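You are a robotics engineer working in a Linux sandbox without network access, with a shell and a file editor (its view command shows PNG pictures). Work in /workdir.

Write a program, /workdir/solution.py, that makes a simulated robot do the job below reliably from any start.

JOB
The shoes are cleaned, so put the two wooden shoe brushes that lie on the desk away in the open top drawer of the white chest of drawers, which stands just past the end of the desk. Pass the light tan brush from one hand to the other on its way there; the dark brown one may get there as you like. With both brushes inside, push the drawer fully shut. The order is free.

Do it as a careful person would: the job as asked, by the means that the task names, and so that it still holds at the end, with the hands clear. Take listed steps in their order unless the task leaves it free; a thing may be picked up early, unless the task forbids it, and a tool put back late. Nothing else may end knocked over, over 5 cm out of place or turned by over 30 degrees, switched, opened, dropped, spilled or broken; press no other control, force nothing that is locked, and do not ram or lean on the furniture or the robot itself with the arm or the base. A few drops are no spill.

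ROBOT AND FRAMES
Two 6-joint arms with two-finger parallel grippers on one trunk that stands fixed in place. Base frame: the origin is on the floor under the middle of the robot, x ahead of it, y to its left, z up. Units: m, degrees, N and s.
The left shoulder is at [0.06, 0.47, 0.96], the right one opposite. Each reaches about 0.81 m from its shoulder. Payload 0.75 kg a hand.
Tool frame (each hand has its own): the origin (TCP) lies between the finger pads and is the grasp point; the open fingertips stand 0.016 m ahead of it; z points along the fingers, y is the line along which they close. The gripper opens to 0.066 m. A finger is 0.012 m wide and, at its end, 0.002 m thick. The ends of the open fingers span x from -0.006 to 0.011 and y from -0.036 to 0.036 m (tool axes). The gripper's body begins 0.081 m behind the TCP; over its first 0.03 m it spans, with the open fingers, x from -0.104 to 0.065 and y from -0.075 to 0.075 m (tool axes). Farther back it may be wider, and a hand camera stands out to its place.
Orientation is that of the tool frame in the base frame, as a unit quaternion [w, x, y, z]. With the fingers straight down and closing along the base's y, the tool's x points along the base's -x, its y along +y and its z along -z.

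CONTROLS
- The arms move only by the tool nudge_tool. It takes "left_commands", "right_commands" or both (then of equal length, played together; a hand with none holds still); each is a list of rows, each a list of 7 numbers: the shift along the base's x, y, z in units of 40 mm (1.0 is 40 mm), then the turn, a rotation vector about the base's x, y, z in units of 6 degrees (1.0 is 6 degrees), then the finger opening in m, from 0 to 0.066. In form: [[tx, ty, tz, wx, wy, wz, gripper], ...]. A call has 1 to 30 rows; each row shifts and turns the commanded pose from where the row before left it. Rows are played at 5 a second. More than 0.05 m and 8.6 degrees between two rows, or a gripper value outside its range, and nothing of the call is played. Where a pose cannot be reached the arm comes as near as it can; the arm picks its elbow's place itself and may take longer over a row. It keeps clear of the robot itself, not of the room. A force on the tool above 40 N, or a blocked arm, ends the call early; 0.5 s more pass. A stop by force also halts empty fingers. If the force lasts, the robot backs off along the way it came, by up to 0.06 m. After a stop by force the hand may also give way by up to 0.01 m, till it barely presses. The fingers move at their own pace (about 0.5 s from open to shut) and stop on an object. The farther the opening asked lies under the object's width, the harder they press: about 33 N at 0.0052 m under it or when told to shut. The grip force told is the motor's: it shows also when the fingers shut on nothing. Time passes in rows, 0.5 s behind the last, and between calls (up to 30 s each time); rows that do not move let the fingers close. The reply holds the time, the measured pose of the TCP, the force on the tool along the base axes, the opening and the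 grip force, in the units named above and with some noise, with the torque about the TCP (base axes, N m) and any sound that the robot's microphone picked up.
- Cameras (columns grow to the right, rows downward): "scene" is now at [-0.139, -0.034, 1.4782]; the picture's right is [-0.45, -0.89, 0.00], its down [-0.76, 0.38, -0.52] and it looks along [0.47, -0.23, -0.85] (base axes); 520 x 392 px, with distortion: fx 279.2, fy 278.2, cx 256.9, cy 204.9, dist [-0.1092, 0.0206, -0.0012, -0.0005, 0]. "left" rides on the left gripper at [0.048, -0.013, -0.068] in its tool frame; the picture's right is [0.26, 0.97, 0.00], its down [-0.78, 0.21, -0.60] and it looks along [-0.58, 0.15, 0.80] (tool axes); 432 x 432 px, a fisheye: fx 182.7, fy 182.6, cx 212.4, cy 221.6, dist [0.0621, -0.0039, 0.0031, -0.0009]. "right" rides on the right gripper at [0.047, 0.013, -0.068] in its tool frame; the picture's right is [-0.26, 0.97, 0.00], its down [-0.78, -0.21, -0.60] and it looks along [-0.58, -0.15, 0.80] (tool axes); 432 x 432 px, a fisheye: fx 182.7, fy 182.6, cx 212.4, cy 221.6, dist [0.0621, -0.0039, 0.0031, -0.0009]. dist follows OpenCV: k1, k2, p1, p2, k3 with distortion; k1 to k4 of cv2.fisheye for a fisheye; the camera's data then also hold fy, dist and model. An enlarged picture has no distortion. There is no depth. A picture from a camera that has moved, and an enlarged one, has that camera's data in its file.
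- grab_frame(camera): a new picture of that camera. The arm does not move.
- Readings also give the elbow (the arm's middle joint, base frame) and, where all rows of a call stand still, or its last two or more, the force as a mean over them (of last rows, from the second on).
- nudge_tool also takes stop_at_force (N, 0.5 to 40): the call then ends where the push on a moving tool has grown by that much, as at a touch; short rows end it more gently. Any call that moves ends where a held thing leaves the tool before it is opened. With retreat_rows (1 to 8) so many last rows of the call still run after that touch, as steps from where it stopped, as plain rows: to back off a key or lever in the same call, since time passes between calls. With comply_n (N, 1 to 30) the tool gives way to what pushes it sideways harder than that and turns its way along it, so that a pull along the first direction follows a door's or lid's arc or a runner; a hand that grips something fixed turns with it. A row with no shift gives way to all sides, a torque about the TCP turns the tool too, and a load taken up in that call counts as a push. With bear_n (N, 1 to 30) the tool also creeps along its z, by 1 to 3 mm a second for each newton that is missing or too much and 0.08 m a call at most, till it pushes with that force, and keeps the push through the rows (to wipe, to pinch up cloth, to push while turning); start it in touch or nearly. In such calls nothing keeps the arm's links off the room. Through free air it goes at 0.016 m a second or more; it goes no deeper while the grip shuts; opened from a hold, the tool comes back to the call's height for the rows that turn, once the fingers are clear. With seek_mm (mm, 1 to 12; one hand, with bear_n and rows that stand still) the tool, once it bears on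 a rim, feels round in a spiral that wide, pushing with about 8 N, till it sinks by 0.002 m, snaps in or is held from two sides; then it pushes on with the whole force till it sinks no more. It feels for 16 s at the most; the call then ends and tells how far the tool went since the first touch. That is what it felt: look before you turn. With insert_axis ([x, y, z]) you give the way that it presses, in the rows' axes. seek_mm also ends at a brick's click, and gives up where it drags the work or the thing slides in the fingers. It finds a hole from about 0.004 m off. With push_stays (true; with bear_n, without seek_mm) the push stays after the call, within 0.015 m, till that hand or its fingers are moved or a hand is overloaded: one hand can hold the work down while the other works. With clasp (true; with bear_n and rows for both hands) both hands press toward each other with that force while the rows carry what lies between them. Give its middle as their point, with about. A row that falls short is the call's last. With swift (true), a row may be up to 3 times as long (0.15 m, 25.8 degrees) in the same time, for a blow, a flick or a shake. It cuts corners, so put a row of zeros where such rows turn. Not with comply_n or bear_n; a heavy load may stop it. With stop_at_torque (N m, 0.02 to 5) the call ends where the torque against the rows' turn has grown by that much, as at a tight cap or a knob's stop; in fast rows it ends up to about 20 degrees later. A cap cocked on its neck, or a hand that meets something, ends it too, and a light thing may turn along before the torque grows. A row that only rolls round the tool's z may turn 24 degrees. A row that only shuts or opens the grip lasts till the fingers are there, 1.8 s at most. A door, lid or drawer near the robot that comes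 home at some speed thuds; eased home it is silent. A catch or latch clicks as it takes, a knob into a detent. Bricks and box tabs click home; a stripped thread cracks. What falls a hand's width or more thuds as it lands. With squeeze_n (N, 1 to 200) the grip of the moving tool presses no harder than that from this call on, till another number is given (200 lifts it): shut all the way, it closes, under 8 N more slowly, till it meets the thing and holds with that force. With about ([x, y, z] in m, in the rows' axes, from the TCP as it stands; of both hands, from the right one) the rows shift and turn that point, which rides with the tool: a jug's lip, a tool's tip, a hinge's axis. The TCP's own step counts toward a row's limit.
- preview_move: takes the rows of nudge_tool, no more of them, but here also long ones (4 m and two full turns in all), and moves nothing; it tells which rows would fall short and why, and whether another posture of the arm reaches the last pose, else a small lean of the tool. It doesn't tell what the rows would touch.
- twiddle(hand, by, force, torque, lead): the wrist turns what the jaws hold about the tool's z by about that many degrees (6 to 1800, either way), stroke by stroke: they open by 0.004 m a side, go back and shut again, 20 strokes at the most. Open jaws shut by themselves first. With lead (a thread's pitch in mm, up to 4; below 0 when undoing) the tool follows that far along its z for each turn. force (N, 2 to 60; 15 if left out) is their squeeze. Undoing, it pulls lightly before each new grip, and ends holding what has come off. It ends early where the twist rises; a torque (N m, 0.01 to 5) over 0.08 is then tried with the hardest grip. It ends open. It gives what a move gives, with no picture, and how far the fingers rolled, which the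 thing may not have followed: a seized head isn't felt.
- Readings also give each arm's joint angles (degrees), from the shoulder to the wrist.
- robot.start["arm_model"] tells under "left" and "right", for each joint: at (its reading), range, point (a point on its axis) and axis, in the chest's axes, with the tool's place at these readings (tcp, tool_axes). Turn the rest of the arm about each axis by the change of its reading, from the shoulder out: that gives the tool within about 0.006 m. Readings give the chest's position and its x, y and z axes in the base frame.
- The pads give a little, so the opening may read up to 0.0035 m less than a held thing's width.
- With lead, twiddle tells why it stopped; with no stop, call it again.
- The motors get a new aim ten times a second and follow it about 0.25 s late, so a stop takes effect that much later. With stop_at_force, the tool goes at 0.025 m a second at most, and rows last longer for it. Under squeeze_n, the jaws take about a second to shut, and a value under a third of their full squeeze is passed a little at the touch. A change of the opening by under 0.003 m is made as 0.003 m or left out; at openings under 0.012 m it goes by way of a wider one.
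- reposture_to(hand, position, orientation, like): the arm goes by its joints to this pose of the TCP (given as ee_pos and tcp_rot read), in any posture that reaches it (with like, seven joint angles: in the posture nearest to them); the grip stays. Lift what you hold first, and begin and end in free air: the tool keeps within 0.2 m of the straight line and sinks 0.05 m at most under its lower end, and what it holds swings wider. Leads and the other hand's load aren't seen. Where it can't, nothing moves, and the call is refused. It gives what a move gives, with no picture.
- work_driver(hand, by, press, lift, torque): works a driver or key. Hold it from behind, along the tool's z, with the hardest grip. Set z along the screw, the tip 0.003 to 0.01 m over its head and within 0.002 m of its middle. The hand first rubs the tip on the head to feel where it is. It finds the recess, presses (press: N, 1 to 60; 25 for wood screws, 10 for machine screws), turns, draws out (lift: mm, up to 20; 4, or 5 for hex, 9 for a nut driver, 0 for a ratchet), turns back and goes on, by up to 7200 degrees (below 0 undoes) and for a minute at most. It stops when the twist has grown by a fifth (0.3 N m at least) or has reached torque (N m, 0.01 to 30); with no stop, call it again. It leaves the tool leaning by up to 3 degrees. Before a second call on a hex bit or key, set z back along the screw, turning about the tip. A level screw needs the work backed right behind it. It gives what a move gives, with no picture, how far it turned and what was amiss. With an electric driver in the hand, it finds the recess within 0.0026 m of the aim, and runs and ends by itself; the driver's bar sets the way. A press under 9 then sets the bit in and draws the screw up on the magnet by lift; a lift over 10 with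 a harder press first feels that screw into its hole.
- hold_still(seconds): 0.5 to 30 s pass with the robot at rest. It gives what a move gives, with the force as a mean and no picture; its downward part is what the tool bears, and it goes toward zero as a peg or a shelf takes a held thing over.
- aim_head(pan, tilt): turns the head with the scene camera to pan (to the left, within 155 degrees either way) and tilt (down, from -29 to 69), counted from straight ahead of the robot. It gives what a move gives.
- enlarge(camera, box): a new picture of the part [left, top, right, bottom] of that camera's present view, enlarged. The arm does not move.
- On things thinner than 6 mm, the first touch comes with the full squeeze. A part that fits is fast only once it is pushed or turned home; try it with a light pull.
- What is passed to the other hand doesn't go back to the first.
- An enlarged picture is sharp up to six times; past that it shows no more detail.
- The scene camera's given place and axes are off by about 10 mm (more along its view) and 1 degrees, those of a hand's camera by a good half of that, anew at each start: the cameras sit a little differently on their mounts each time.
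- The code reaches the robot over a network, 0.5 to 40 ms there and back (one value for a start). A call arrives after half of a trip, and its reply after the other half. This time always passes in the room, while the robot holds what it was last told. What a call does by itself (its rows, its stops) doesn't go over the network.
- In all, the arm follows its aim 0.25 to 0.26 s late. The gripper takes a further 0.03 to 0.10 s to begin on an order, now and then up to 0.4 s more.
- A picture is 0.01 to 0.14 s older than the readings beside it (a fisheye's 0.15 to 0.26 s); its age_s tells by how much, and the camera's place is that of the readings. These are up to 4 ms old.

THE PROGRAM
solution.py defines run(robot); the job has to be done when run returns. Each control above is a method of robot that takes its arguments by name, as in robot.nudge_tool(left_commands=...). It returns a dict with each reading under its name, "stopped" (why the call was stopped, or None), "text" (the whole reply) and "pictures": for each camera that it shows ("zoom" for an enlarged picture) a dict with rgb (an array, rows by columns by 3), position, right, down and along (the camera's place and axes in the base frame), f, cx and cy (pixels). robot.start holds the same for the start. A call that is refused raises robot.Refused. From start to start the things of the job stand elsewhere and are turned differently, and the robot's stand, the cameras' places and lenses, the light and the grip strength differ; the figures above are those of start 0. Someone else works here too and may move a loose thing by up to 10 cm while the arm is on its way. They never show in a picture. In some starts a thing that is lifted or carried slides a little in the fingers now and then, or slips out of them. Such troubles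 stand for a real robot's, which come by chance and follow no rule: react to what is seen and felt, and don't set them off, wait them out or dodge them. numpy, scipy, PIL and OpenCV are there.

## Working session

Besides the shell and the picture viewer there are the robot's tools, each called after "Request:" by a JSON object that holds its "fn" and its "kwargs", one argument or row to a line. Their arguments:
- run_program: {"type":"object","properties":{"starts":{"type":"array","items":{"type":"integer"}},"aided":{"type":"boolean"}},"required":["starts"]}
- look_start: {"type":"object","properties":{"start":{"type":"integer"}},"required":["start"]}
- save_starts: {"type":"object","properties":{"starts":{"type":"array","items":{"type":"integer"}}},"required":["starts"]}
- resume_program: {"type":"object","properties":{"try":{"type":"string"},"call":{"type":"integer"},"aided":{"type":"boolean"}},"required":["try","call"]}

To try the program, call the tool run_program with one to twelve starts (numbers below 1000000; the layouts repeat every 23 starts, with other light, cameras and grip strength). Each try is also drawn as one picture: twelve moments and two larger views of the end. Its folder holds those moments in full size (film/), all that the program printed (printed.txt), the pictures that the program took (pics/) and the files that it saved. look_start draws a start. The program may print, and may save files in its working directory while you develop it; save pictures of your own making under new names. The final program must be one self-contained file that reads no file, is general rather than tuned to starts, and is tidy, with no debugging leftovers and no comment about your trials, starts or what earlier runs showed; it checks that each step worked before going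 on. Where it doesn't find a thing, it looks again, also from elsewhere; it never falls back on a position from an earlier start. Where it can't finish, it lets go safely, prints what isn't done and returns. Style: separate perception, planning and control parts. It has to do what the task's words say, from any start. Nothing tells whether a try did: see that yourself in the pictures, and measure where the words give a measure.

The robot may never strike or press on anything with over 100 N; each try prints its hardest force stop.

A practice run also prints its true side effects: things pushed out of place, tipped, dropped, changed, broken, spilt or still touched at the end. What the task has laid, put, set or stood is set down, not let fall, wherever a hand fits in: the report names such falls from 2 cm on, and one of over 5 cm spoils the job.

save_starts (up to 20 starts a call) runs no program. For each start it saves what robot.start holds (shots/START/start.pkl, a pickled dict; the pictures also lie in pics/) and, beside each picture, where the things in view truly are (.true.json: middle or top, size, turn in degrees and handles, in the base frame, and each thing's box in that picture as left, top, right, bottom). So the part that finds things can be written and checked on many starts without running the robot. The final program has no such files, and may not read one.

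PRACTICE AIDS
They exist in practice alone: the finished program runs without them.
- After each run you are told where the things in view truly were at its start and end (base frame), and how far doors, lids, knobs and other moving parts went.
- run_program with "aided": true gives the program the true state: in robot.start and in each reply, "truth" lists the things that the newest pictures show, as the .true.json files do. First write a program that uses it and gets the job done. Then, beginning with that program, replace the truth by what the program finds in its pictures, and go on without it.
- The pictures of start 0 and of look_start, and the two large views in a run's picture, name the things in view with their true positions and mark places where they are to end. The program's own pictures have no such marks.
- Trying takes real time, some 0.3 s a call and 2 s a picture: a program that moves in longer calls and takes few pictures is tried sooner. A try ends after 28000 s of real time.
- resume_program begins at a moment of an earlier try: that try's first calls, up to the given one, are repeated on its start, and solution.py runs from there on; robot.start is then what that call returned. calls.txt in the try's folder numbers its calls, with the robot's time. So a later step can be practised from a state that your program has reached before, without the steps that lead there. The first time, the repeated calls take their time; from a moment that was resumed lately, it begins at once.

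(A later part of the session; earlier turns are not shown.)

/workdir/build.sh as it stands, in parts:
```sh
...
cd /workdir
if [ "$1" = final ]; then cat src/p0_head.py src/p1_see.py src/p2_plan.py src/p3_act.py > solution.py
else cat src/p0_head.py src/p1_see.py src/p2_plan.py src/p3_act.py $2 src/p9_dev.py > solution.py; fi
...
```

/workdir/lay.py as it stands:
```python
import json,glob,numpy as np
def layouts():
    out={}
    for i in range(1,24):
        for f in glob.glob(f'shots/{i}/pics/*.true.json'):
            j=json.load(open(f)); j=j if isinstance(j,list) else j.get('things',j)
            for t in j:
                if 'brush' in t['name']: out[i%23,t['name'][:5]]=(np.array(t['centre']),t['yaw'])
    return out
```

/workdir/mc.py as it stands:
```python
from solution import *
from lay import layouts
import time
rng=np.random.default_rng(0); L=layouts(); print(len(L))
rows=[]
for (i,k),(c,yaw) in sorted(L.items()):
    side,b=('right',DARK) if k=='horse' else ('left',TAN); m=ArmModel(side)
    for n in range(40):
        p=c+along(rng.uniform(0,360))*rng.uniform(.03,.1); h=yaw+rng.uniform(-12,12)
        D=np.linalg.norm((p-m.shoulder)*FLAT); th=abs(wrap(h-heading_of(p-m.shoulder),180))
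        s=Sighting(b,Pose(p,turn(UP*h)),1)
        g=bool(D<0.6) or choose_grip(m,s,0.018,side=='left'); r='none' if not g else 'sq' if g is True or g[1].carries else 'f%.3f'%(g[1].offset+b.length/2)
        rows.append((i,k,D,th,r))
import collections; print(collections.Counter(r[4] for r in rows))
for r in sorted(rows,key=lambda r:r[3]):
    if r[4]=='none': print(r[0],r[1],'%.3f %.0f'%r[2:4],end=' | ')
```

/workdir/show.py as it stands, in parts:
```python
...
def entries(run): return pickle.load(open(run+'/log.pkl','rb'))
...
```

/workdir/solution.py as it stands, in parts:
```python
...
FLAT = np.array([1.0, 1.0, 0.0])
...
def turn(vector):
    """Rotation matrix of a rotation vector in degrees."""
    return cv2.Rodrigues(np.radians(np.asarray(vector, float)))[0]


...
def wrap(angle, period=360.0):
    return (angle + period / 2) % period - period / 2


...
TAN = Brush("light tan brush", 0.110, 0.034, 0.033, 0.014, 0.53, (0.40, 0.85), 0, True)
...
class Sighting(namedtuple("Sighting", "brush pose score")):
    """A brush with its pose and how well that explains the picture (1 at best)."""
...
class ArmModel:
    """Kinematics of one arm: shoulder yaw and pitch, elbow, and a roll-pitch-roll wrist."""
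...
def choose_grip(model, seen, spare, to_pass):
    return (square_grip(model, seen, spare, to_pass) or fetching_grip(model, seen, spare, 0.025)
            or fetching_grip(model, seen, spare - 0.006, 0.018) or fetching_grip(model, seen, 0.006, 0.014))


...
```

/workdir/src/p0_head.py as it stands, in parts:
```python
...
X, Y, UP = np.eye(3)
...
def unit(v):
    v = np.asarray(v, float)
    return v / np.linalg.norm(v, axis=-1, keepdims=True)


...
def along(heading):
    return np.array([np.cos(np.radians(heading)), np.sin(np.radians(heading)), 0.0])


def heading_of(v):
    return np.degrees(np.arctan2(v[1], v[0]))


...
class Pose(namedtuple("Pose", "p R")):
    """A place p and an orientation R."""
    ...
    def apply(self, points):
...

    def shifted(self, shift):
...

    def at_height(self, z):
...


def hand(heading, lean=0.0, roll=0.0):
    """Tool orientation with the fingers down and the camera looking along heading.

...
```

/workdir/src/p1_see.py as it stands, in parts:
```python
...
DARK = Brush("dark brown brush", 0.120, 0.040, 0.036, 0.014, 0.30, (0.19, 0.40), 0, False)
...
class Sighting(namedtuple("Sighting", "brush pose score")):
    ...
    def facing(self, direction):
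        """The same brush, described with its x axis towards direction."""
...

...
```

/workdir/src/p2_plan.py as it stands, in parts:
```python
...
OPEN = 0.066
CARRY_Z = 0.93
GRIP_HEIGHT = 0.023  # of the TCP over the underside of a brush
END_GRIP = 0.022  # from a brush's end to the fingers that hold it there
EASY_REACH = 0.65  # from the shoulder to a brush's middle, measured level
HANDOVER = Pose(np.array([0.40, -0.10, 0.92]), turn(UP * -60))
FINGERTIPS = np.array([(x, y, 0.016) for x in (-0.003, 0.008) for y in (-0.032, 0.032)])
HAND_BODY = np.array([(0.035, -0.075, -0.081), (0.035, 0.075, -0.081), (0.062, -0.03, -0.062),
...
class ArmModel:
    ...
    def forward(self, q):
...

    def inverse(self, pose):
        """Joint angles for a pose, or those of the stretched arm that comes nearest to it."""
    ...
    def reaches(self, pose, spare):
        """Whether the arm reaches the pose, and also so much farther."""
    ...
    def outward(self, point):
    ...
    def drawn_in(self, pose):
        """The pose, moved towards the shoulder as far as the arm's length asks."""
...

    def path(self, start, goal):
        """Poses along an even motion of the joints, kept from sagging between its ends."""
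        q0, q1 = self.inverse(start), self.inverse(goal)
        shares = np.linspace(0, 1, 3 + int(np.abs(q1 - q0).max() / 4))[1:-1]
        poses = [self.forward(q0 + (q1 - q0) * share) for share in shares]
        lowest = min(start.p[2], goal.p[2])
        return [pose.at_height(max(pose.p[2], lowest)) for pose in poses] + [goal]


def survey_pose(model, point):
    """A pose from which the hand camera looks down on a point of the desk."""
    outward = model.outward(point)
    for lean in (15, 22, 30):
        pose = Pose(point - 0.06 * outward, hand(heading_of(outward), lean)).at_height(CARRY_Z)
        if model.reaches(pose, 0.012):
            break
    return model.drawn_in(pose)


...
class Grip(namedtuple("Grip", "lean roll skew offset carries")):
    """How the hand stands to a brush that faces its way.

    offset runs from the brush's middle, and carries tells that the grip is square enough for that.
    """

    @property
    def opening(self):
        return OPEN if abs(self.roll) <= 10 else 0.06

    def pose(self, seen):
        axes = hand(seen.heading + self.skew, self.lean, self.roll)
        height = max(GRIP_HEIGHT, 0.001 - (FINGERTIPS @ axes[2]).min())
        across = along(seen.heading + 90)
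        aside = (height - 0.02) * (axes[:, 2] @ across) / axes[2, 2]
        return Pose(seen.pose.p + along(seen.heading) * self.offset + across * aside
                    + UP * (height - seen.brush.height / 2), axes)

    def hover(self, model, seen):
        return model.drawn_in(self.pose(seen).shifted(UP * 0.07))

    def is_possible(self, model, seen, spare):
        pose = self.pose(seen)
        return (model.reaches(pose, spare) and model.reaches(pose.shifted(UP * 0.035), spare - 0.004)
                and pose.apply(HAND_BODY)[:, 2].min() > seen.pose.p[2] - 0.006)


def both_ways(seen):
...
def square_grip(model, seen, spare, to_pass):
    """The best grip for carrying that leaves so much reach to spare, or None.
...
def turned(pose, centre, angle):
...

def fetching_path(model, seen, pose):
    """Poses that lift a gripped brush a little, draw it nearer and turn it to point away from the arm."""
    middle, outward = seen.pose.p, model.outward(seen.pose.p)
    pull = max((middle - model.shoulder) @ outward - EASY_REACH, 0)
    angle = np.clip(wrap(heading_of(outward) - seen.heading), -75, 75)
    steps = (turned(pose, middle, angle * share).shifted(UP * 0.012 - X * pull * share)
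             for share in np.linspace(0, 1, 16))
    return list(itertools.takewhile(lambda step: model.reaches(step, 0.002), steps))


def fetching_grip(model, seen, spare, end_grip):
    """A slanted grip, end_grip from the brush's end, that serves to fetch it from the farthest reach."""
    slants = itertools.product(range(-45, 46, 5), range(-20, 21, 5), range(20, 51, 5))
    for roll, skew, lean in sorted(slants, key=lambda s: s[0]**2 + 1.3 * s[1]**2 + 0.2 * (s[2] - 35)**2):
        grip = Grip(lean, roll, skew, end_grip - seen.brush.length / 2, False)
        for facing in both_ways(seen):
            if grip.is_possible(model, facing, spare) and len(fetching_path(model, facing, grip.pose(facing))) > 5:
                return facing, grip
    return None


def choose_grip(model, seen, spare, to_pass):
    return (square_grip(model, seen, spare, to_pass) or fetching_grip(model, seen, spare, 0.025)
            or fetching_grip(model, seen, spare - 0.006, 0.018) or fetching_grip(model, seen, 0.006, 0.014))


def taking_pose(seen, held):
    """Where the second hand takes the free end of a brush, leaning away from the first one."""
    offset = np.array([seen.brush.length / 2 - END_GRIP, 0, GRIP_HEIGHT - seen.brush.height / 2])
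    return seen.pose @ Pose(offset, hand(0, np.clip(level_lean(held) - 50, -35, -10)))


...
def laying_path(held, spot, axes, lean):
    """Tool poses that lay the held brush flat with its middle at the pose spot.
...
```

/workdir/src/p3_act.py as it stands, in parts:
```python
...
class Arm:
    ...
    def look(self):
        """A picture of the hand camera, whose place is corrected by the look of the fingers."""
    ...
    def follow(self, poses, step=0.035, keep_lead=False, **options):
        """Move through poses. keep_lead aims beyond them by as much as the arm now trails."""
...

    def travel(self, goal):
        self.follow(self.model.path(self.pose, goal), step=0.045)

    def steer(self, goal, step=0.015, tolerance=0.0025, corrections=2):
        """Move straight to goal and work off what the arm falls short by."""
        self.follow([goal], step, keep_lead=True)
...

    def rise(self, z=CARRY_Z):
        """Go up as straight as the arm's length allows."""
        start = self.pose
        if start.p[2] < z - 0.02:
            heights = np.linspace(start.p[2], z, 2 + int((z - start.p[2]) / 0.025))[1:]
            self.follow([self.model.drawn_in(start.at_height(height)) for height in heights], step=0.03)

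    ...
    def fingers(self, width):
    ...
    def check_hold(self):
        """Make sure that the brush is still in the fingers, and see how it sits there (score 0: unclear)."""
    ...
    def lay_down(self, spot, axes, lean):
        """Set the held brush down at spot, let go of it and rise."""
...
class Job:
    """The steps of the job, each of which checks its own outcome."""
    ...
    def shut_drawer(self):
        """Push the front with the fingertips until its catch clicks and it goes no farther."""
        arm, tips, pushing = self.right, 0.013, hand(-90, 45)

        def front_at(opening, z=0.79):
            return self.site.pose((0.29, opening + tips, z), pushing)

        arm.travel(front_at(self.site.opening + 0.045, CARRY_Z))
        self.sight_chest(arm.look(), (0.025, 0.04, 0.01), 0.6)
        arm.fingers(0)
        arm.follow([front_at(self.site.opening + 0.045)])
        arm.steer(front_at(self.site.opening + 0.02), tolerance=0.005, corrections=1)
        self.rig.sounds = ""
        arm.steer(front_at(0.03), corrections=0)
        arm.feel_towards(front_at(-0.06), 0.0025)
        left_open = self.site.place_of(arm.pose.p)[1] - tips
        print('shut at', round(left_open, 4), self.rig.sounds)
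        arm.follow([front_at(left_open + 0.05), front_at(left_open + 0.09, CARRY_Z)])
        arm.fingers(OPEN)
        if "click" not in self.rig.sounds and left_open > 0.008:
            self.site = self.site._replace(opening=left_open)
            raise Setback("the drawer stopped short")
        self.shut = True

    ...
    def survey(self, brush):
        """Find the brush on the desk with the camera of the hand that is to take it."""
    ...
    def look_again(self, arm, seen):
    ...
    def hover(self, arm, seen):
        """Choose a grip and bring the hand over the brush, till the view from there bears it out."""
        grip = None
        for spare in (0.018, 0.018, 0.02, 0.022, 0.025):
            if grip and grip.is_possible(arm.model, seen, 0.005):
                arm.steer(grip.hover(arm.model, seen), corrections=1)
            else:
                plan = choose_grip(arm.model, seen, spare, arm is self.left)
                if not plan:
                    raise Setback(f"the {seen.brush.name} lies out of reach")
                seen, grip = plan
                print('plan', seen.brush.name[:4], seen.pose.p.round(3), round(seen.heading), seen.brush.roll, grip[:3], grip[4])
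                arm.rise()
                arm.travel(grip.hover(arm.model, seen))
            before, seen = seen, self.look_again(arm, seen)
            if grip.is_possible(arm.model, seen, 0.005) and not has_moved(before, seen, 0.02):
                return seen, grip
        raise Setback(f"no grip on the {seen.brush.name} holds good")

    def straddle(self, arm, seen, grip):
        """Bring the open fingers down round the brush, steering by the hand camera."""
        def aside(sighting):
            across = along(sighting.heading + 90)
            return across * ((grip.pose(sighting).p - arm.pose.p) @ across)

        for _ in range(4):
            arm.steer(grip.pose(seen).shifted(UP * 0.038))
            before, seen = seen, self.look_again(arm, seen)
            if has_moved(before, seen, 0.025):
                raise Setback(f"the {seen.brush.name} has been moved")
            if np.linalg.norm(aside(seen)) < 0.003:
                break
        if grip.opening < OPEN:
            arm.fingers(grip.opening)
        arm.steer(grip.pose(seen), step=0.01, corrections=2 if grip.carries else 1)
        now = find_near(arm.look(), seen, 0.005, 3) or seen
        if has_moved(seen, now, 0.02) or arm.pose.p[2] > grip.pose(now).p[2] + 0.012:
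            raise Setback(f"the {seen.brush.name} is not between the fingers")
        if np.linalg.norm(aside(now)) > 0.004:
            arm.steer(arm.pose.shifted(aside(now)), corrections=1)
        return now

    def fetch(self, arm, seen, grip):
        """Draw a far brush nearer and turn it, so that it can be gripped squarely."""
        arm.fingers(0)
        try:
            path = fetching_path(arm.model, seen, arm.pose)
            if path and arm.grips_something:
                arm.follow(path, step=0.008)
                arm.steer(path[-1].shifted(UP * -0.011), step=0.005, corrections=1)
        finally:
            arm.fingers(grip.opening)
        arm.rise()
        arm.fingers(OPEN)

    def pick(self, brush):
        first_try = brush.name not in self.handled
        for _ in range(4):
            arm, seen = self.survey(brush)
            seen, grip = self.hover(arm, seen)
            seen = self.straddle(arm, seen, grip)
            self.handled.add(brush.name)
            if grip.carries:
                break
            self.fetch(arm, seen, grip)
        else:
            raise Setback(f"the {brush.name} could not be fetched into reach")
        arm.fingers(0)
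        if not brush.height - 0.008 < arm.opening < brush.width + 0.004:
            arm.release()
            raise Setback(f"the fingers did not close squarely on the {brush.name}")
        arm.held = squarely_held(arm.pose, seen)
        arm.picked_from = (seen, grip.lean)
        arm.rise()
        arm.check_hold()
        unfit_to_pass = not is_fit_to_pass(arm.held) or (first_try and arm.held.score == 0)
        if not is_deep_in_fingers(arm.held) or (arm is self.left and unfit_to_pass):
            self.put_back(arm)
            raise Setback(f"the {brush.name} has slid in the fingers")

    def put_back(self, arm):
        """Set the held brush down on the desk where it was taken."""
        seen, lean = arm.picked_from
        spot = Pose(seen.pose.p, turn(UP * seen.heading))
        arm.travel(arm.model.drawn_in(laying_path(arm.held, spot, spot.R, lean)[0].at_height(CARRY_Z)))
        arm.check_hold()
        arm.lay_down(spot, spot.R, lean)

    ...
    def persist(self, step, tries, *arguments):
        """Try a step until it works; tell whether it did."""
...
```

```bash
cd /workdir && cp -r src dev/src_before_drag && cat src/x_resume.py src/p9_dev.py build.sh && python3 - <<'E'
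import re
p='src/p3_act.py'; s=open(p).read()
s=s.replace('''    def travel(self, goal):
        self.follow(self.model.path(self.pose, goal), step=0.045)
''','''    def travel(self, goal):
        """Swing over to goal; a brush goes so high that it clears the things below even if it dangles."""
        lowest = CARRY_Z if self.held else min(self.aim.p[2], goal.p[2])
        self.follow(self.model.path(self.aim, goal, lowest), step=0.045)
''')
s=s.replace("def rise(self, z=CARRY_Z):","def rise(self, z=CLEAR_Z):")
s=s.replace("front_at(self.site.opening + 0.045, CARRY_Z)","front_at(self.site.opening + 0.045, CLEAR_Z)")
s=s.replace("front_at(left_open + 0.09, CARRY_Z)","front_at(left_open + 0.09, CLEAR_Z)")
s=s.replace("[0].at_height(CARRY_Z)))","[0].at_height(CLEAR_Z)))")
s=s.replace('''        arm.picked_from = (seen, grip.lean)
        arm.rise()''','''        arm.picked_from = (seen, grip.lean)
        arm.rise(CARRY_Z)''')
open(p,'w').write(s)
p='src/p2_plan.py'; s=open(p).read()
s=s.replace("CARRY_Z = 0.93\n","CLEAR_Z, CARRY_Z = 0.93, 0.98  # safe heights of the TCP, empty and with a brush\n")
s=s.replace("lean)).at_height(CARRY_Z)","lean)).at_height(CLEAR_Z)")
s=s.replace('''    def path(self, start, goal):
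        """Poses along an even motion of the joints, kept from sagging between its ends."""''','''    def path(self, start, goal, lowest):
        """Poses along an even motion of the joints, kept above the height lowest between its ends."""''')
s=s.replace('''        shares = np.linspace(0, 1, 3 + int(np.abs(q1 - q0).max() / 4))[1:-1]
        poses = [self.forward(q0 + (q1 - q0) * share) for share in shares]
        lowest = min(start.p[2], goal.p[2])
''','''        shares = np.linspace(0, 1, 3 + int(np.abs(q1 - q0).max() / 4))[1:-1]
        poses = [self.forward(q0 + (q1 - q0) * share) for share in shares]
''')
open(p,'w').write(s)
E
grep -n "CARRY_Z\|CLEAR_Z" src/*.py | cut -c1-140
cat > src/x_drag.py <<'E'

def job_body(robot):
    job = Job(robot)
    arm = job.right
    arm.fingers(OPEN); arm.rise()
    job.last_seen[DARK.name] = np.array([0.79, -0.32, 0.77])
    for n in range(2):
        arm, seen = job.survey(DARK)
        model = arm.model
        def plan(seen):
            seen = seen.facing(model.outward(seen.pose.p))
            point = seen.pose.apply((0.025 - seen.brush.length / 2, 0, seen.brush.height / 2))
            for lean in range(30, 60, 5):
                axes = hand(heading_of(model.outward(point)), lean)
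                pose = Pose(point - axes @ np.array([0.008, 0, 0.016]), axes)
                if model.reaches(pose, 0.014):
                    break
            print('lean', lean, model.inverse(pose).round())
            return seen, pose
        seen, pose = plan(seen)
        arm.travel(model.drawn_in(pose.shifted(UP * 0.06)))
        seen, pose = plan(job.look_again(arm, seen))
        arm.steer(pose.shifted(UP * 0.025))
        seen = job.look_again(arm, seen)
        pose = Pose(plan(seen)[1].p, pose.R)
        arm.fingers(0)
        arm.steer(pose.shifted(UP * 0.008), step=0.01)
        arm.follow([pose.shifted(UP * -0.012)], step=0.005, keep_lead=True)
        arm.look()
        way = -unit(model.outward(seen.pose.p) + along(seen.heading))
        for k in range(3):
            arm.follow([arm.aim.shifted(way * 0.025)], step=0.006)
            arm.look()
        arm.rise()
        arm.fingers(OPEN)
E
```

```text
def _carry_out(self):
    arm = self.left
    seen = Sighting(TAN, Pose(np.array([0.534, 0.474, 0.769]), turn(UP * -78)), 1)
    arm.width = 0
    arm.aim = arm.pose.shifted(UP * 0.012)
    arm.held = Sighting(TAN, Pose(hand(0, 40).T @ np.array([0.033, 0, -0.0065]), hand(0, 40).T), 1)
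    arm.picked_from = (seen, 40)
    self.handled = {TAN.name, DARK.name}; self.stowed = {DARK.name: 0.21}; self.last_seen[TAN.name] = seen.pose.p
    arm.check_hold()
    print('held', arm.held.pose.inverse().p.round(3), round(level_lean(arm.held)), arm.held.score)
    self.put_back(arm)
    self.locate_chest(); self.measure_drawer((0.06, 0.06, 0.025))
    self.persist(self.put_away, 4, TAN)
    self.persist(self.shut_drawer, 3)
    self.persist(self.let_go, 2)
Job.carry_out = _carry_out


class _Logged:
    def __init__(self, robot):
        self._r = robot; self.start = robot.start; self.Refused = robot.Refused; self.log = [('start:', robot.start)]
    def __getattr__(self, name):
        def f(**kw):
            import sys
            fr = sys._getframe(1); names = []
            while fr and len(names) < 9:
                names.append(fr.f_code.co_name); fr = fr.f_back
            r = getattr(self._r, name)(**kw)
            names = [n for n in names if n not in ('call', 'follow', 'persist', 'carry_out', 'run', '<module>', 'put_away')]
            e = dict(r); e['kw'] = kw
            self.log.append((name + ':' + '<'.join(names[:3]), e)); return r
        return f
_run = run
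def run(robot):
    import pickle
    L = _Logged(robot)
    def spy(name):
        fn = globals()[name]
        def g(*a, **k):
            out = fn(*a, **k)
            L.log[-1][1].setdefault('found', []).append((name, None if out is None else (tuple(out.pose), tuple(out.brush) if hasattr(out, 'brush') else out.opening, out[2]), tuple(a[0].pose)))
            return out
        globals()[name] = g
    for n in ('find_lying', 'find_near', 'find_held', 'find_chest'): spy(n)
    try: _run(L)
    finally: pickle.dump(L.log, open('log.pkl', 'wb'))
#!/bin/bash
cd /workdir
if [ "$1" = final ]; then cat src/p0_head.py src/p1_see.py src/p2_plan.py src/p3_act.py > solution.py
else cat src/p0_head.py src/p1_see.py src/p2_plan.py src/p3_act.py $2 src/p9_dev.py > solution.py; fi
python3 -c "import solution"
src/p2_plan.py:6:CLEAR_Z, CARRY_Z = 0.93, 0.98  # safe heights of the TCP, empty and with a brush
src/p2_plan.py:74:        pose = Pose(point - 0.06 * outward, hand(heading_of(outward), lean)).at_height(CLEAR_Z)
src/p3_act.py:103:        lowest = CARRY_Z if self.held else min(self.aim.p[2], goal.p[2])
src/p3_act.py:129:    def rise(self, z=CLEAR_Z):
src/p3_act.py:304:        arm.travel(front_at(self.site.opening + 0.045, CLEAR_Z))
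src/p3_act.py:314:        arm.follow([front_at(left_open + 0.05), front_at(left_open + 0.09, CLEAR_Z)])
src/p3_act.py:423:        arm.rise(CARRY_Z)
src/p3_act.py:434:        arm.travel(arm.model.drawn_in(laying_path(arm.held, spot, spot.R, lean)[0].at_height(CLEAR_Z)))
```

```bash
cd /workdir && sed -i 's/return \[pose.at_height(max(pose.p\[2\], lowest)) for pose in poses\] + \[goal\]/return [self.drawn_in(pose.at_height(max(pose.p[2], lowest))) for pose in poses] + [goal]/' src/p2_plan.py && sed -i 's/^def job_body(robot):/def _carry_out(job):/; /job = Job(robot)/d' src/x_drag.py && echo "Job.carry_out = _carry_out" >> src/x_drag.py && ./build.sh dev src/x_drag.py && echo ok
```

```text
ok
```

Request:
{"fn": "resume_program", "kwargs": {
  "try": "020_start50",
  "call": 31,
  "aided": true
}}

```text
start 50: the program ran to its end; ended at 105 s after 60 calls; force stops 0; side effects: none; picture: runs/022_start50/film.png
truly, at the start (base frame, m): horsehair buffing brush middle [0.714, -0.345, 0.768], turned -30.0 degrees; top chest drawer inside top [0.11, -0.851, 0.692], turned 180.0 degrees; crepe suede brush middle [0.731, 0.541, 0.766], turned -133.0 degrees; top chest drawer middle [0.11, -0.791, 0.723], slid to 0.2 (shut 0.0, open 0.343)
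truly, at the end (base frame, m): horsehair buffing brush middle [0.794, -0.315, 0.768], turned -15.0 degrees; crepe suede brush middle [0.731, 0.541, 0.766], turned -133.0 degrees; top chest drawer middle [0.11, -0.763, 0.723], slid to 0.2276 (shut 0.0, open 0.343); high-necked striped top middle [0.721, -0.07, 0.765], its own corners (two of the hem, then the upper outer ends) [[0.905, -0.221, 0.752], [0.628, -0.2, 0.756], [0.78, -0.25, 0.759], [0.657, -0.249, 0.757]], the middle of its top edge [0.719, -0.225, 0.76], 33% lying open; spray bottle middle [1.1, -0.355, 0.885], turned 180.0 degrees
truly, parts that move: top chest drawer slides from 0 (shut) to 343 (open) mm: 200 at the start, 200 to 227.6 on the way, 227.6 at the end
lean 45 [14. 63. 48.  0. 24. -0.]
lean 45 [14. 63. 47.  0. 25. -0.]
lean 50 [13. 63. 51. -0. 16.  0.]
lean 45 [14. 63. 47. -0. 25.  0.]
lean 45 [14. 64. 46. -0. 25.  0.]
lean 50 [13. 62. 52.  0. 16. -0.]
Not done: the dark brown brush is not in the drawer; the light tan brush is not in the drawer; the light tan brush was not passed from hand to hand; the drawer is not shut.
```

```bash
cd /workdir && cat > tl.py <<'E'
"""python3 tl.py run a b name : moves with the true place of one brush"""
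from show import *
run,a,b,name=sys.argv[1],int(sys.argv[2]),int(sys.argv[3]),sys.argv[4]
side='right' if name=='horse' else 'left'
if len(sys.argv)>5: side=sys.argv[5]
for i,(tag,r) in enumerate(entries('runs/'+run)):
    if not a<=i<=b or side+'_commands' not in r.get('kw',{}): continue
    rows=np.array(r['kw'][side+'_commands']); t=[t for t in r.get('truth',[]) if t['name'].startswith(name)]
    print(i,tag.split(':')[1][:22],(rows[:,:3].sum(0)*40).round().astype(int),(np.array(r[side+'_ee_pos'])*1000).round().astype(int),'o%.0f'%(r[side+'_opening']*1000),np.round(r[side+'_contact_force']).astype(int),
      *[((np.array(x['centre'])*1000).round().astype(int).tolist(),x['yaw'],x['tilt']) for x in t],(r['stopped'] or '')[:40])
E
python3 tl.py 022_start50 0 60 horse; python3 show.py 022_start50 4 28 4 0.8 >/dev/null
```

```text
1 fingers<_carry_out<_ru [0 0 0] [ 685 -332  896] o66 [-2 -1 -8] ([790, -321, 768], -29.0, 0) 
2 rise<_carry_out<_run_c [ 0  0 35] [ 688 -330  935] o66 [-7 -4 -7] ([790, -321, 768], -29.0, 0) 
3 travel<survey<_carry_o [36 -2  0] [ 723 -330  957] o66 [-28  -6  -3] ([790, -321, 768], -29.0, 0) 
6 travel<_carry_out<_run [ 34  34 -73] [ 759 -300  889] o66 [6 2 4] ([790, -321, 768], -29.0, 0) 
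9 steer<_carry_out<_run_ [ -2   0 -54] [ 757 -300  833] o66 [7 1 6] ([790, -321, 768], -29.0, 0) 
10 steer<_carry_out<_run_ [0 1 0] [ 757 -300  832] o66 [-3 -1  3] ([790, -321, 768], -29.0, 0) 
11 steer<_carry_out<_run_ [0 0 0] [ 756 -300  829] o66 [-16  -5   3] ([790, -321, 768], -29.0, 0) 
14 fingers<_carry_out<_ru [0 0 0] [ 756 -299  828] o0 [-18  -4   2] ([790, -321, 768], -29.0, 0) 
15 steer<_carry_out<_run_ [  6  -3 -17] [ 758 -299  811] o0 [-27  -6   5] ([790, -321, 768], -29.0, 0) 
16 steer<_carry_out<_run_ [ 3 -3  0] [ 762 -302  810] o0 [-25  -5   5] ([790, -321, 768], -29.0, 0) 
17 steer<_carry_out<_run_ [0 0 0] [ 762 -303  810] o0 [-5 -2  4] ([790, -321, 768], -29.0, 0) 
18 _carry_out<_run_code<_ [ -1   1 -20] [ 764 -302  802] o0 [-24  -7   9] ([790, -321, 768], -29.0, 0) 
21 _carry_out<_run_code<_ [-25   5   0] [ 743 -297  802] o0 [21  5  5] ([790, -321, 768], -29.0, 0) 
24 _carry_out<_run_code<_ [-25   5   0] [ 709 -292  780] o0 [17  5 -4] ([761, -306, 806], -22.0, 57) 
27 _carry_out<_run_code<_ [-25   5   0] [ 684 -290  770] o0 [20  6 -9] ([794, -318, 768], -21.0, 0) 
30 rise<_carry_out<_run_c [ -3   0 165] [ 684 -286  931] o0 [-1 -1 -8] ([794, -318, 768], -21.0, 0) 
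31 fingers<_carry_out<_ru [0 0 0] [ 685 -286  932] o66 [ 7  2 -6] ([794, -318, 768], -21.0, 0) 
32 travel<survey<_carry_o [ 35 -47   0] [ 721 -332  958] o66 [-33  -6  -6] ([794, -318, 768], -21.0, 0) 
35 travel<_carry_out<_run [ 39  35 -73] [ 761 -300  888] o66 [7 1 5] ([794, -318, 768], -21.0, 0) 
38 steer<_carry_out<_run_ [ -2  -2 -55] [ 758 -302  833] o66 [7 0 5] ([794, -318, 768], -21.0, 0) 
39 steer<_carry_out<_run_ [1 1 0] [ 756 -302  827] o66 [-29  -8   4] ([794, -318, 768], -21.0, 0) 
40 steer<_carry_out<_run_ [2 0 0] [ 759 -300  829] o66 [-3  1  4] ([794, -318, 768], -21.0, 0) 
43 fingers<_carry_out<_ru [0 0 0] [ 758 -300  828] o0 [-26  -6   3] ([794, -318, 768], -21.0, 0) 
44 steer<_carry_out<_run_ [  2  -5 -15] [ 759 -303  812] o0 [-22  -4   6] ([794, -318, 768], -21.0, 0) 
45 steer<_carry_out<_run_ [ 1 -2  0] [ 760 -305  812] o0 [-27  -7   5] ([794, -318, 768], -21.0, 0) 
46 steer<_carry_out<_run_ [0 0 0] [ 761 -305  812] o0 [-24  -6   5] ([794, -318, 768], -21.0, 0) 
47 _carry_out<_run_code<_ [ -1   0 -20] [ 763 -304  802] o0 [-24  -6   9] ([794, -318, 768], -21.0, 0) 
50 _carry_out<_run_code<_ [-25   3   0] [ 742 -305  802] o0 [21  4  5] ([794, -318, 768], -21.0, 0) 
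53 _carry_out<_run_code<_ [-25   3   0] [ 712 -300  787] o0 [14  4 -1] ([771, -309, 802], -17.0, 45) 
56 _carry_out<_run_code<_ [-25   3   0] [ 683 -300  772] o0 [19  6 -9] ([794, -315, 768], -15.0, 0) 
59 rise<_carry_out<_run_c [ -4   1 164] [ 683 -297  932] o0 [-1 -1 -9] ([794, -315, 768], -15.0, 0) 
60 fingers<_carry_out<_ru [0 0 0] [ 683 -297  935] o66 [14  3 -2] ([794, -315, 768], -15.0, 0) 
```

View /workdir/v/a.png

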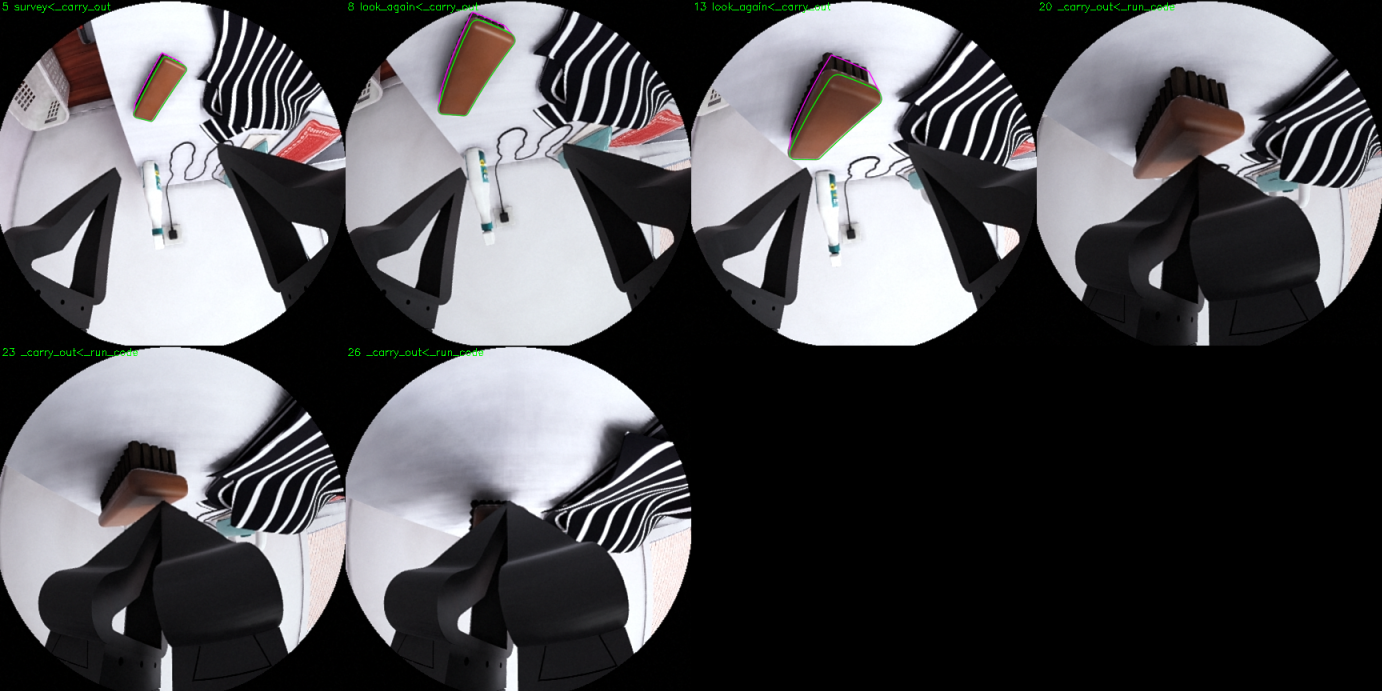

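```bash
cd /workdir && cat > mc2.py <<'E'
from solution import *
from lay import layouts
import pickle, collections
rng=np.random.default_rng(0); L=layouts()
base=[]
for (i,k),(c,yaw) in sorted(L.items()):
    m=ArmModel('right' if k=='horse' else 'left')
    base.append((k[0],i,round(np.linalg.norm((c-m.shoulder)*FLAT),3),round(abs(wrap(yaw-heading_of(c-m.shoulder),180)))))
print([b for b in base if b[2]>0.64])
# table of needed roll
m=ArmModel('right')
for b in (DARK,TAN):
  print(b.name,'  th:',list(range(0,91,15)))
  for D in np.arange(0.64,0.79,0.02):
    row=[]
    for th in range(0,91,15):
        s=Sighting(b,Pose(np.array([0.06+D,-0.47,0.75+b.height/2]),turn(UP*-th)),1)
        g=choose_grip(m,s,0.018,b is TAN)
        row.append('   -     ' if not g else '   sq    ' if g[1].carries else '%2d/%2d/%2d '%(g[1].roll,g[1].skew,1000*g[1].offset+500*b.length))
    print('%.2f'%D,*row)
rows=[]
for (i,k),(c,yaw) in sorted(L.items()):
    m=ArmModel('right' if k=='horse' else 'left')
    for n in range(400):
        p=c+along(rng.uniform(0,360))*rng.uniform(.03,.1); h=yaw+rng.uniform(-12,12)
        rows.append((np.linalg.norm((p-m.shoulder)*FLAT),abs(wrap(h-heading_of(p-m.shoulder),180))))
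rows=np.array(rows)
H,_,_=np.histogram2d(rows[:,0],rows[:,1],[np.arange(0.63,0.81,0.02),np.arange(-7.5,98,15)])
print((H/len(rows)*100).round(1))
E
./build.sh; time python3 mc2.py; cat mv.py | head -30
```

```text
[('h', 1, np.float64(0.644), 58), ('c', 4, np.float64(0.675), 41), ('h', 4, np.float64(0.666), 41), ('c', 8, np.float64(0.702), 18), ('h', 8, np.float64(0.663), 26), ('h', 10, np.float64(0.645), 17), ('h', 11, np.float64(0.645), 23), ('h', 12, np.float64(0.686), 68), ('c', 14, np.float64(0.675), 69), ('c', 17, np.float64(0.643), 44), ('c', 19, np.float64(0.683), 78), ('h', 19, np.float64(0.672), 25), ('h', 22, np.float64(0.653), 0)]
dark brown brush   th: [0, 15, 30, 45, 60, 75, 90]
0.64    sq        sq        sq        sq        sq     10/10/25  -20/-5/25 
0.66    sq        sq        sq        sq     10/ 0/25  15/10/25  -25/-10/25 
0.68    sq        sq        sq        sq     10/10/25  25/ 5/25  -30/-10/25 
0.70    sq        sq        sq      5/ 5/25  15/15/25  30/ 5/25  -35/-15/25 
0.72    sq        sq        sq     15/10/25  25/15/25  35/15/25  -40/-20/25 
0.74  0/ 0/25   5/ 5/25  20/ 5/25  25/15/25  35/15/25  45/ 5/25  -45/-20/14 
0.76  0/-10/18  20/ 0/18  45/-5/25  45/10/25  45/ 0/18  45/15/14     -     
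0.78    -      35/-5/14  40/ 0/14  45/ 5/14     -         -         -     
light tan brush   th: [0, 15, 30, 45, 60, 75, 90]
0.64    sq        sq        sq        sq        sq     10/10/25  -20/-5/25 
0.66    sq        sq        sq        sq     10/ 0/25  15/10/25  -25/-5/25 
0.68    sq        sq        sq        sq     10/10/25  25/ 5/25  -30/-10/25 
0.70    sq        sq        sq     10/ 5/25  15/15/25  30/10/25  -35/-15/25 
0.72    sq        sq        sq     20/ 5/25  25/15/25  35/15/25  -40/-20/25 
0.74    sq     15/ 5/25  20/10/25  30/10/25  35/15/25  45/10/25  -45/-20/14 
0.76 -30/15/17  30/ 0/17  30/10/17  35/15/17  40/20/17  45/20/14     -     
0.78    -         -         -      45/15/14     -         -         -     
[[0.4 1.3 1.7 1.7 1.2 1.3 0.8]
 [0.4 1.1 1.5 1.4 1.1 1.  0.5]
 [0.4 1.1 1.5 1.3 0.9 0.8 0.4]
 [0.3 0.7 1.2 0.9 0.6 0.6 0.2]
 [0.2 0.6 0.9 0.7 0.5 0.5 0.2]
 [0.1 0.4 0.4 0.3 0.4 0.4 0.1]
 [0.  0.2 0.2 0.1 0.2 0.2 0.1]
 [0.  0.1 0.1 0.  0.  0.1 0. ]
 [0.  0.  0.  0.  0.  0.  0. ]]
from show import *
for run in sorted(glob.glob('runs/0[012]*')):
    try: E=entries(run)
    except Exception: continue
    if run[5:8] in('015','016','017','018','019'): continue
    first={}; done=set()
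    for i,x in enumerate(E):
        tag,r=x if isinstance(x,tuple) else ('',x)
        if not isinstance(r,dict): continue
        for t in r.get('truth',[]):
            k=t['name'][:5]
            if k not in('horse','crepe') or k in done: continue
            c=np.array(t['centre']); first.setdefault(k,(c,t['yaw']))
            d=c-first[k][0]
            if np.linalg.norm(d)>0.015:
                done.add(k)
                if abs(d[2])<0.004 and np.linalg.norm(d)<0.13:
                    sh=np.array([.06,-.47 if k=='horse' else .47]); print(run[5:],k,first[k][0][:2],(d[:2]*1000).round(),round(np.linalg.norm(d)*1000),'dyaw',round(wrap(t['yaw']-first[k][1])),'dist %.3f -> %.3f'%(np.linalg.norm(first[k][0][:2]-sh),np.linalg.norm(c[:2]-sh)),tag[11:40])
real	0m23.878s
user	0m24.022s
sys	0m0.052s
```

```bash
cd /workdir && python3 - <<'E'
p='src/p2_plan.py'; s=open(p).read()
s=s.replace("for y in (-0.032, 0.032)])","for y in (-0.033, 0.033)])")
old=s[s.index("    @property\n    def opening(self):"):s.index("    def hover(self, model, seen):")]
new='''    def pose(self, seen):
        """Over the brush's axis, as far as the open fingertips still clear its sides and the desk."""
        axes = hand(seen.heading + self.skew, self.lean, self.roll)
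        tips, across = FINGERTIPS @ axes.T, along(seen.heading + 90)
        height = max(GRIP_HEIGHT, 0.001 - tips[:, 2].min())
        room = np.abs(tips @ across).min() - seen.brush.width / 2 - 0.003
        aside = np.sign(axes[:, 2] @ across) * min(room, 0)
        return Pose(seen.pose.p + along(seen.heading) * self.offset + across * aside
                    + UP * (height - seen.brush.height / 2), axes)

'''
s=s.replace(old,new)
old=s[s.index("def fetching_path"):s.index("def taking_pose")]
new='''def fetching_path(model, seen, pose):
    """Poses that draw a gripped brush nearer and turn it to point away from the arm."""
    middle, outward = seen.pose.p, model.outward(seen.pose.p)
    pull = max((middle - model.shoulder) @ outward - EASY_REACH, 0)
    angle = np.clip(wrap(heading_of(outward) - seen.heading), -75, 75)
    steps = (turned(pose, middle, angle * share).shifted(-X * pull * share) for share in np.linspace(0, 1, 16))
    return list(itertools.takewhile(lambda step: model.reaches(step, 0.002), steps))


def fetching_grip(model, seen, spare, end_grip, most_roll):
    """A slanted grip, end_grip from the brush's end, that serves to fetch it from the farthest reach."""
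    slants = itertools.product(range(-most_roll, most_roll + 1, 5), range(-25, 26, 5), range(20, 51, 5))
    for roll, skew, lean in sorted(slants, key=lambda s: s[0]**2 + s[1]**2 + 0.2 * (s[2] - 35)**2):
        grip = Grip(lean, roll, skew, end_grip - seen.brush.length / 2, False)
        for facing in both_ways(seen):
            if grip.is_possible(model, facing, spare) and len(fetching_path(model, facing, grip.pose(facing))) > 5:
                return facing, grip
    return None


def choose_grip(model, seen, spare, to_pass):
    """A square grip, or else the least daring grip for fetching."""
    return (square_grip(model, seen, spare, to_pass)
            or fetching_grip(model, seen, spare, 0.025, 25)
            or fetching_grip(model, seen, spare - 0.008, 0.02, 25)
            or fetching_grip(model, seen, spare - 0.012, 0.014, 30))


'''
s=s.replace(old,new)
open(p,'w').write(s)
p='src/p3_act.py'; s=open(p).read()
s=s.replace('''        if grip.opening < OPEN:
            arm.fingers(grip.opening)
''','')
old=s[s.index("    def fetch(self"):s.index("    def pick(self")]
new='''    def fetch(self, arm, seen):
        """Draw a far brush nearer and turn it, so that it can be gripped squarely."""
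        arm.fingers(0)
        path = fetching_path(arm.model, seen, arm.pose)
        if path and arm.grips_something:
            arm.follow([pose.shifted(UP * 0.022) for pose in path], step=0.008)
            arm.steer(path[-1].shifted(UP * 0.002), step=0.005, corrections=1)
        arm.fingers(OPEN)
        arm.rise()

'''
s=s.replace(old,new).replace("self.fetch(arm, seen, grip)","self.fetch(arm, seen)")
s=s.replace("grip[:3], grip[4])","grip[:3], round(grip[3], 3), grip[4])")
open(p,'w').write(s)
E
./build.sh; sed -i 's/^print(\[b for/#/; s/^print((H/#/' mc2.py; python3 mc2.py; python3 mc.py
```

```text
dark brown brush   th: [0, 15, 30, 45, 60, 75, 90]
0.64    sq        sq        sq        sq        sq     10/10/25  -20/-10/25 
0.66    sq        sq        sq        sq     10/ 0/25  20/ 5/25  -25/-10/25 
0.68    sq        sq        sq        sq     10/10/25  25/ 5/25  -25/-25/25 
0.70    sq        sq        sq      5/10/25  15/15/25  25/20/25  -30/-20/14 
0.72    sq        sq        sq     20/ 5/25  25/20/25  25/25/14     -     
0.74 -5/ 0/25   5/-5/25  15/15/25  20/25/25  25/25/20     -         -     
0.76 -5/15/20  20/ 0/20  25/10/20  30/10/14     -         -         -     
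0.78    -         -         -         -         -         -         -     
light tan brush   th: [0, 15, 30, 45, 60, 75, 90]
0.64    sq        sq        sq        sq        sq     10/10/25  -20/-5/25 
0.66    sq        sq        sq        sq      5/10/25  20/ 5/25  -25/-10/25 
0.68    sq        sq        sq        sq     15/ 5/25  25/10/25  -25/-25/20 
0.70    sq        sq        sq     10/ 5/25  20/10/25  25/25/25  -30/-25/14 
0.72    sq        sq        sq     15/15/25  25/25/25  30/20/14     -     
0.74    sq     15/ 5/25  20/15/25  25/25/25  30/15/14     -         -     
0.76  0/ 0/14  10/ 0/14  20/10/14  25/25/14     -         -         -     
0.78    -         -         -         -         -         -         -     
46
Counter({'sq': 1527, 'f0.025': 238, 'none': 29, 'f0.014': 25, 'f0.020': 21})
8 crepe 0.779 8 | 8 crepe 0.772 10 | 8 crepe 0.800 17 | 8 crepe 0.802 23 | 8 crepe 0.794 25 | 8 crepe 0.795 30 | 14 crepe 0.770 58 | 14 crepe 0.766 59 | 12 horse 0.771 60 | 14 crepe 0.759 61 | 19 crepe 0.760 62 | 12 horse 0.758 64 | 14 crepe 0.746 65 | 14 crepe 0.761 68 | 12 horse 0.748 72 | 19 crepe 0.738 74 | 12 horse 0.757 75 | 14 crepe 0.750 77 | 19 crepe 0.740 77 | 12 horse 0.752 78 | 14 crepe 0.772 79 | 19 crepe 0.763 79 | 14 crepe 0.755 81 | 19 crepe 0.765 84 | 15 horse 0.718 86 | 19 crepe 0.756 86 | 19 crepe 0.723 87 | 19 crepe 0.766 88 | 19 crepe 0.736 90 | 
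```

```bash
cd /workdir && cat > src/x_far.py <<'E'


FAR = [(0.73, 55), (0.70, 85), (0.755, 30), (0.72, -70), (0.75, -40), (0.765, 5)]
def _carry_out(job):
    brush, arm, key, radial = (DARK, job.right, 'horse', 11) if FAR_DARK else (TAN, job.left, 'crepe', 16)
    def truth():
        for tag, r in reversed(job.rig.robot.log):
            for t in r.get('truth', []):
                if t['name'].startswith(key):
                    c = np.array(t['centre']); v = (c - arm.model.shoulder) * FLAT
                    return c, t['yaw'], 'D %.3f th %.0f tilt %s' % (np.linalg.norm(v), wrap(t['yaw'] - heading_of(v), 180), t['tilt'])
    job.persist(job.let_go, 2)
    job.last_seen[brush.name] = truth()[0] if truth() else None
    if job.last_seen[brush.name] is None: del job.last_seen[brush.name]
    out = along(radial)
    for D, th in FAR + [(None, None)]:
        ok = job.persist(job.pick, 3, brush)
        print('  picked', ok, len(job.rig.robot.log), truth()[2])
        if not ok or D is None:
            break
        lean = arm.picked_from[1]
        spot = Pose((arm.model.shoulder + out * (0.62 if abs(th) < 65 else 0.58)) * FLAT + UP * arm.picked_from[0].pose.p[2], turn(UP * (radial + th)))
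        arm.travel(arm.model.drawn_in(laying_path(arm.held, spot, spot.R, lean)[0].at_height(CLEAR_Z)))
        arm.check_hold(); arm.lay_down(spot, spot.R, lean)
        job.last_seen[brush.name] = spot.p
        arm, seen = job.survey(brush)
        seen = seen.facing(out)
        corner = seen.pose.apply((-brush.length / 2, np.sign(th) * brush.width / 2 * (abs(th) > 15), 0)) if abs(th) < 62 else seen.pose.p - out * 0.022
        start = Pose(corner - out * 0.03, hand(radial, 48)).at_height(0.782)
        arm.travel(start.at_height(0.86)); arm.fingers(0.025 if abs(th) < 62 else 0.06)
        arm.steer(start)
        goal = start.shifted(out * (D - (seen.pose.p - arm.model.shoulder) @ out + (0.028 if abs(th) < 62 else 0.016)))
        while not arm.model.reaches(goal, 0.0): goal = goal.shifted(out * -0.003)
        try: arm.steer(goal, step=0.008, corrections=1)
        except Blocked as b: print(b)
        arm.follow([arm.aim.shifted(out * -0.04 + UP * 0.02)]); arm.rise(); arm.fingers(OPEN)
        job.last_seen[brush.name] = truth()[0]
        print('placed', len(job.rig.robot.log), truth()[2])
    job.persist(job.let_go, 2)
Job.carry_out = _carry_out
E
(cat src/x_far.py; echo "FAR_DARK = True") > dev/x.py; ./build.sh dev dev/x.py
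```

```text
(no output)
```

Request:
{"fn": "resume_program", "kwargs": {
  "try": "020_start50",
  "call": 31,
  "aided": true
}}

```text
start 50: the program crashed; ended at 105 s after 46 calls; force stops 0; side effects: buffing brush is still touched; picture: runs/023_start50/film.png
truly, at the start (base frame, m): horsehair buffing brush middle [0.714, -0.345, 0.768], turned -30.0 degrees; top chest drawer inside top [0.11, -0.851, 0.692], turned 180.0 degrees; crepe suede brush middle [0.731, 0.541, 0.766], turned -133.0 degrees; top chest drawer middle [0.11, -0.791, 0.723], slid to 0.2 (shut 0.0, open 0.343)
truly, at the end (base frame, m): horsehair buffing brush middle [0.688, -0.322, 0.997], turned 45.0 degrees; crepe suede brush middle [0.731, 0.541, 0.766], turned -133.0 degrees; top chest drawer middle [0.11, -0.763, 0.723], slid to 0.2276 (shut 0.0, open 0.343); high-necked striped top middle [0.721, -0.07, 0.765], its own corners (two of the hem, then the upper outer ends) [[0.905, -0.221, 0.752], [0.628, -0.2, 0.756], [0.78, -0.25, 0.759], [0.657, -0.249, 0.757]], the middle of its top edge [0.719, -0.225, 0.76], 33% lying open
truly, parts that move: top chest drawer slides from 0 (shut) to 343 (open) mm: 200 at the start, 200 to 227.6 on the way, 227.6 at the end
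plan dark [ 0.792 -0.317  0.76 ] -33 0 (40, 25, 20) -0.04 False
plan dark [ 0.696 -0.295  0.763] 28 0 (25, 0, 0) -0.03 True
  picked True 46 D 0.661 th 15 tilt 4
Traceback (most recent call last):
  File "solution.py", line 1479, in run
    try: _run(L)
         ~~~~^^^
  File "solution.py", line 1407, in run
    job.carry_out()
    ~~~~~~~~~~~~~^^
  File "solution.py", line 1432, in _carry_out
    arm.travel(arm.model.drawn_in(laying_path(arm.held, spot, spot.R, lean)[0].at_height(CLEAR_Z)))
    ~~~~~~~~~~^^^^^^^^^^^^^^^^^^^^^^^^^^^^^^^^^^^^^^^^^^^^^^^^^^^^^^^^^^^^^^^^^^^^^^^^^^^^^^^^^^^^^
  File "solution.py", line 957, in travel
    self.follow(self.model.path(self.aim, goal, lowest), step=0.045)
    ~~~~~~~~~~~^^^^^^^^^^^^^^^^^^^^^^^^^^^^^^^^^^^^^^^^^^^^^^^^^^^^^
  File "solution.py", line 951, in follow
    raise Blocked(reply["stopped"] or f"the {self.side} hand cannot reach its goal")
<run_path>.Blocked: the right hand cannot reach its goal
```

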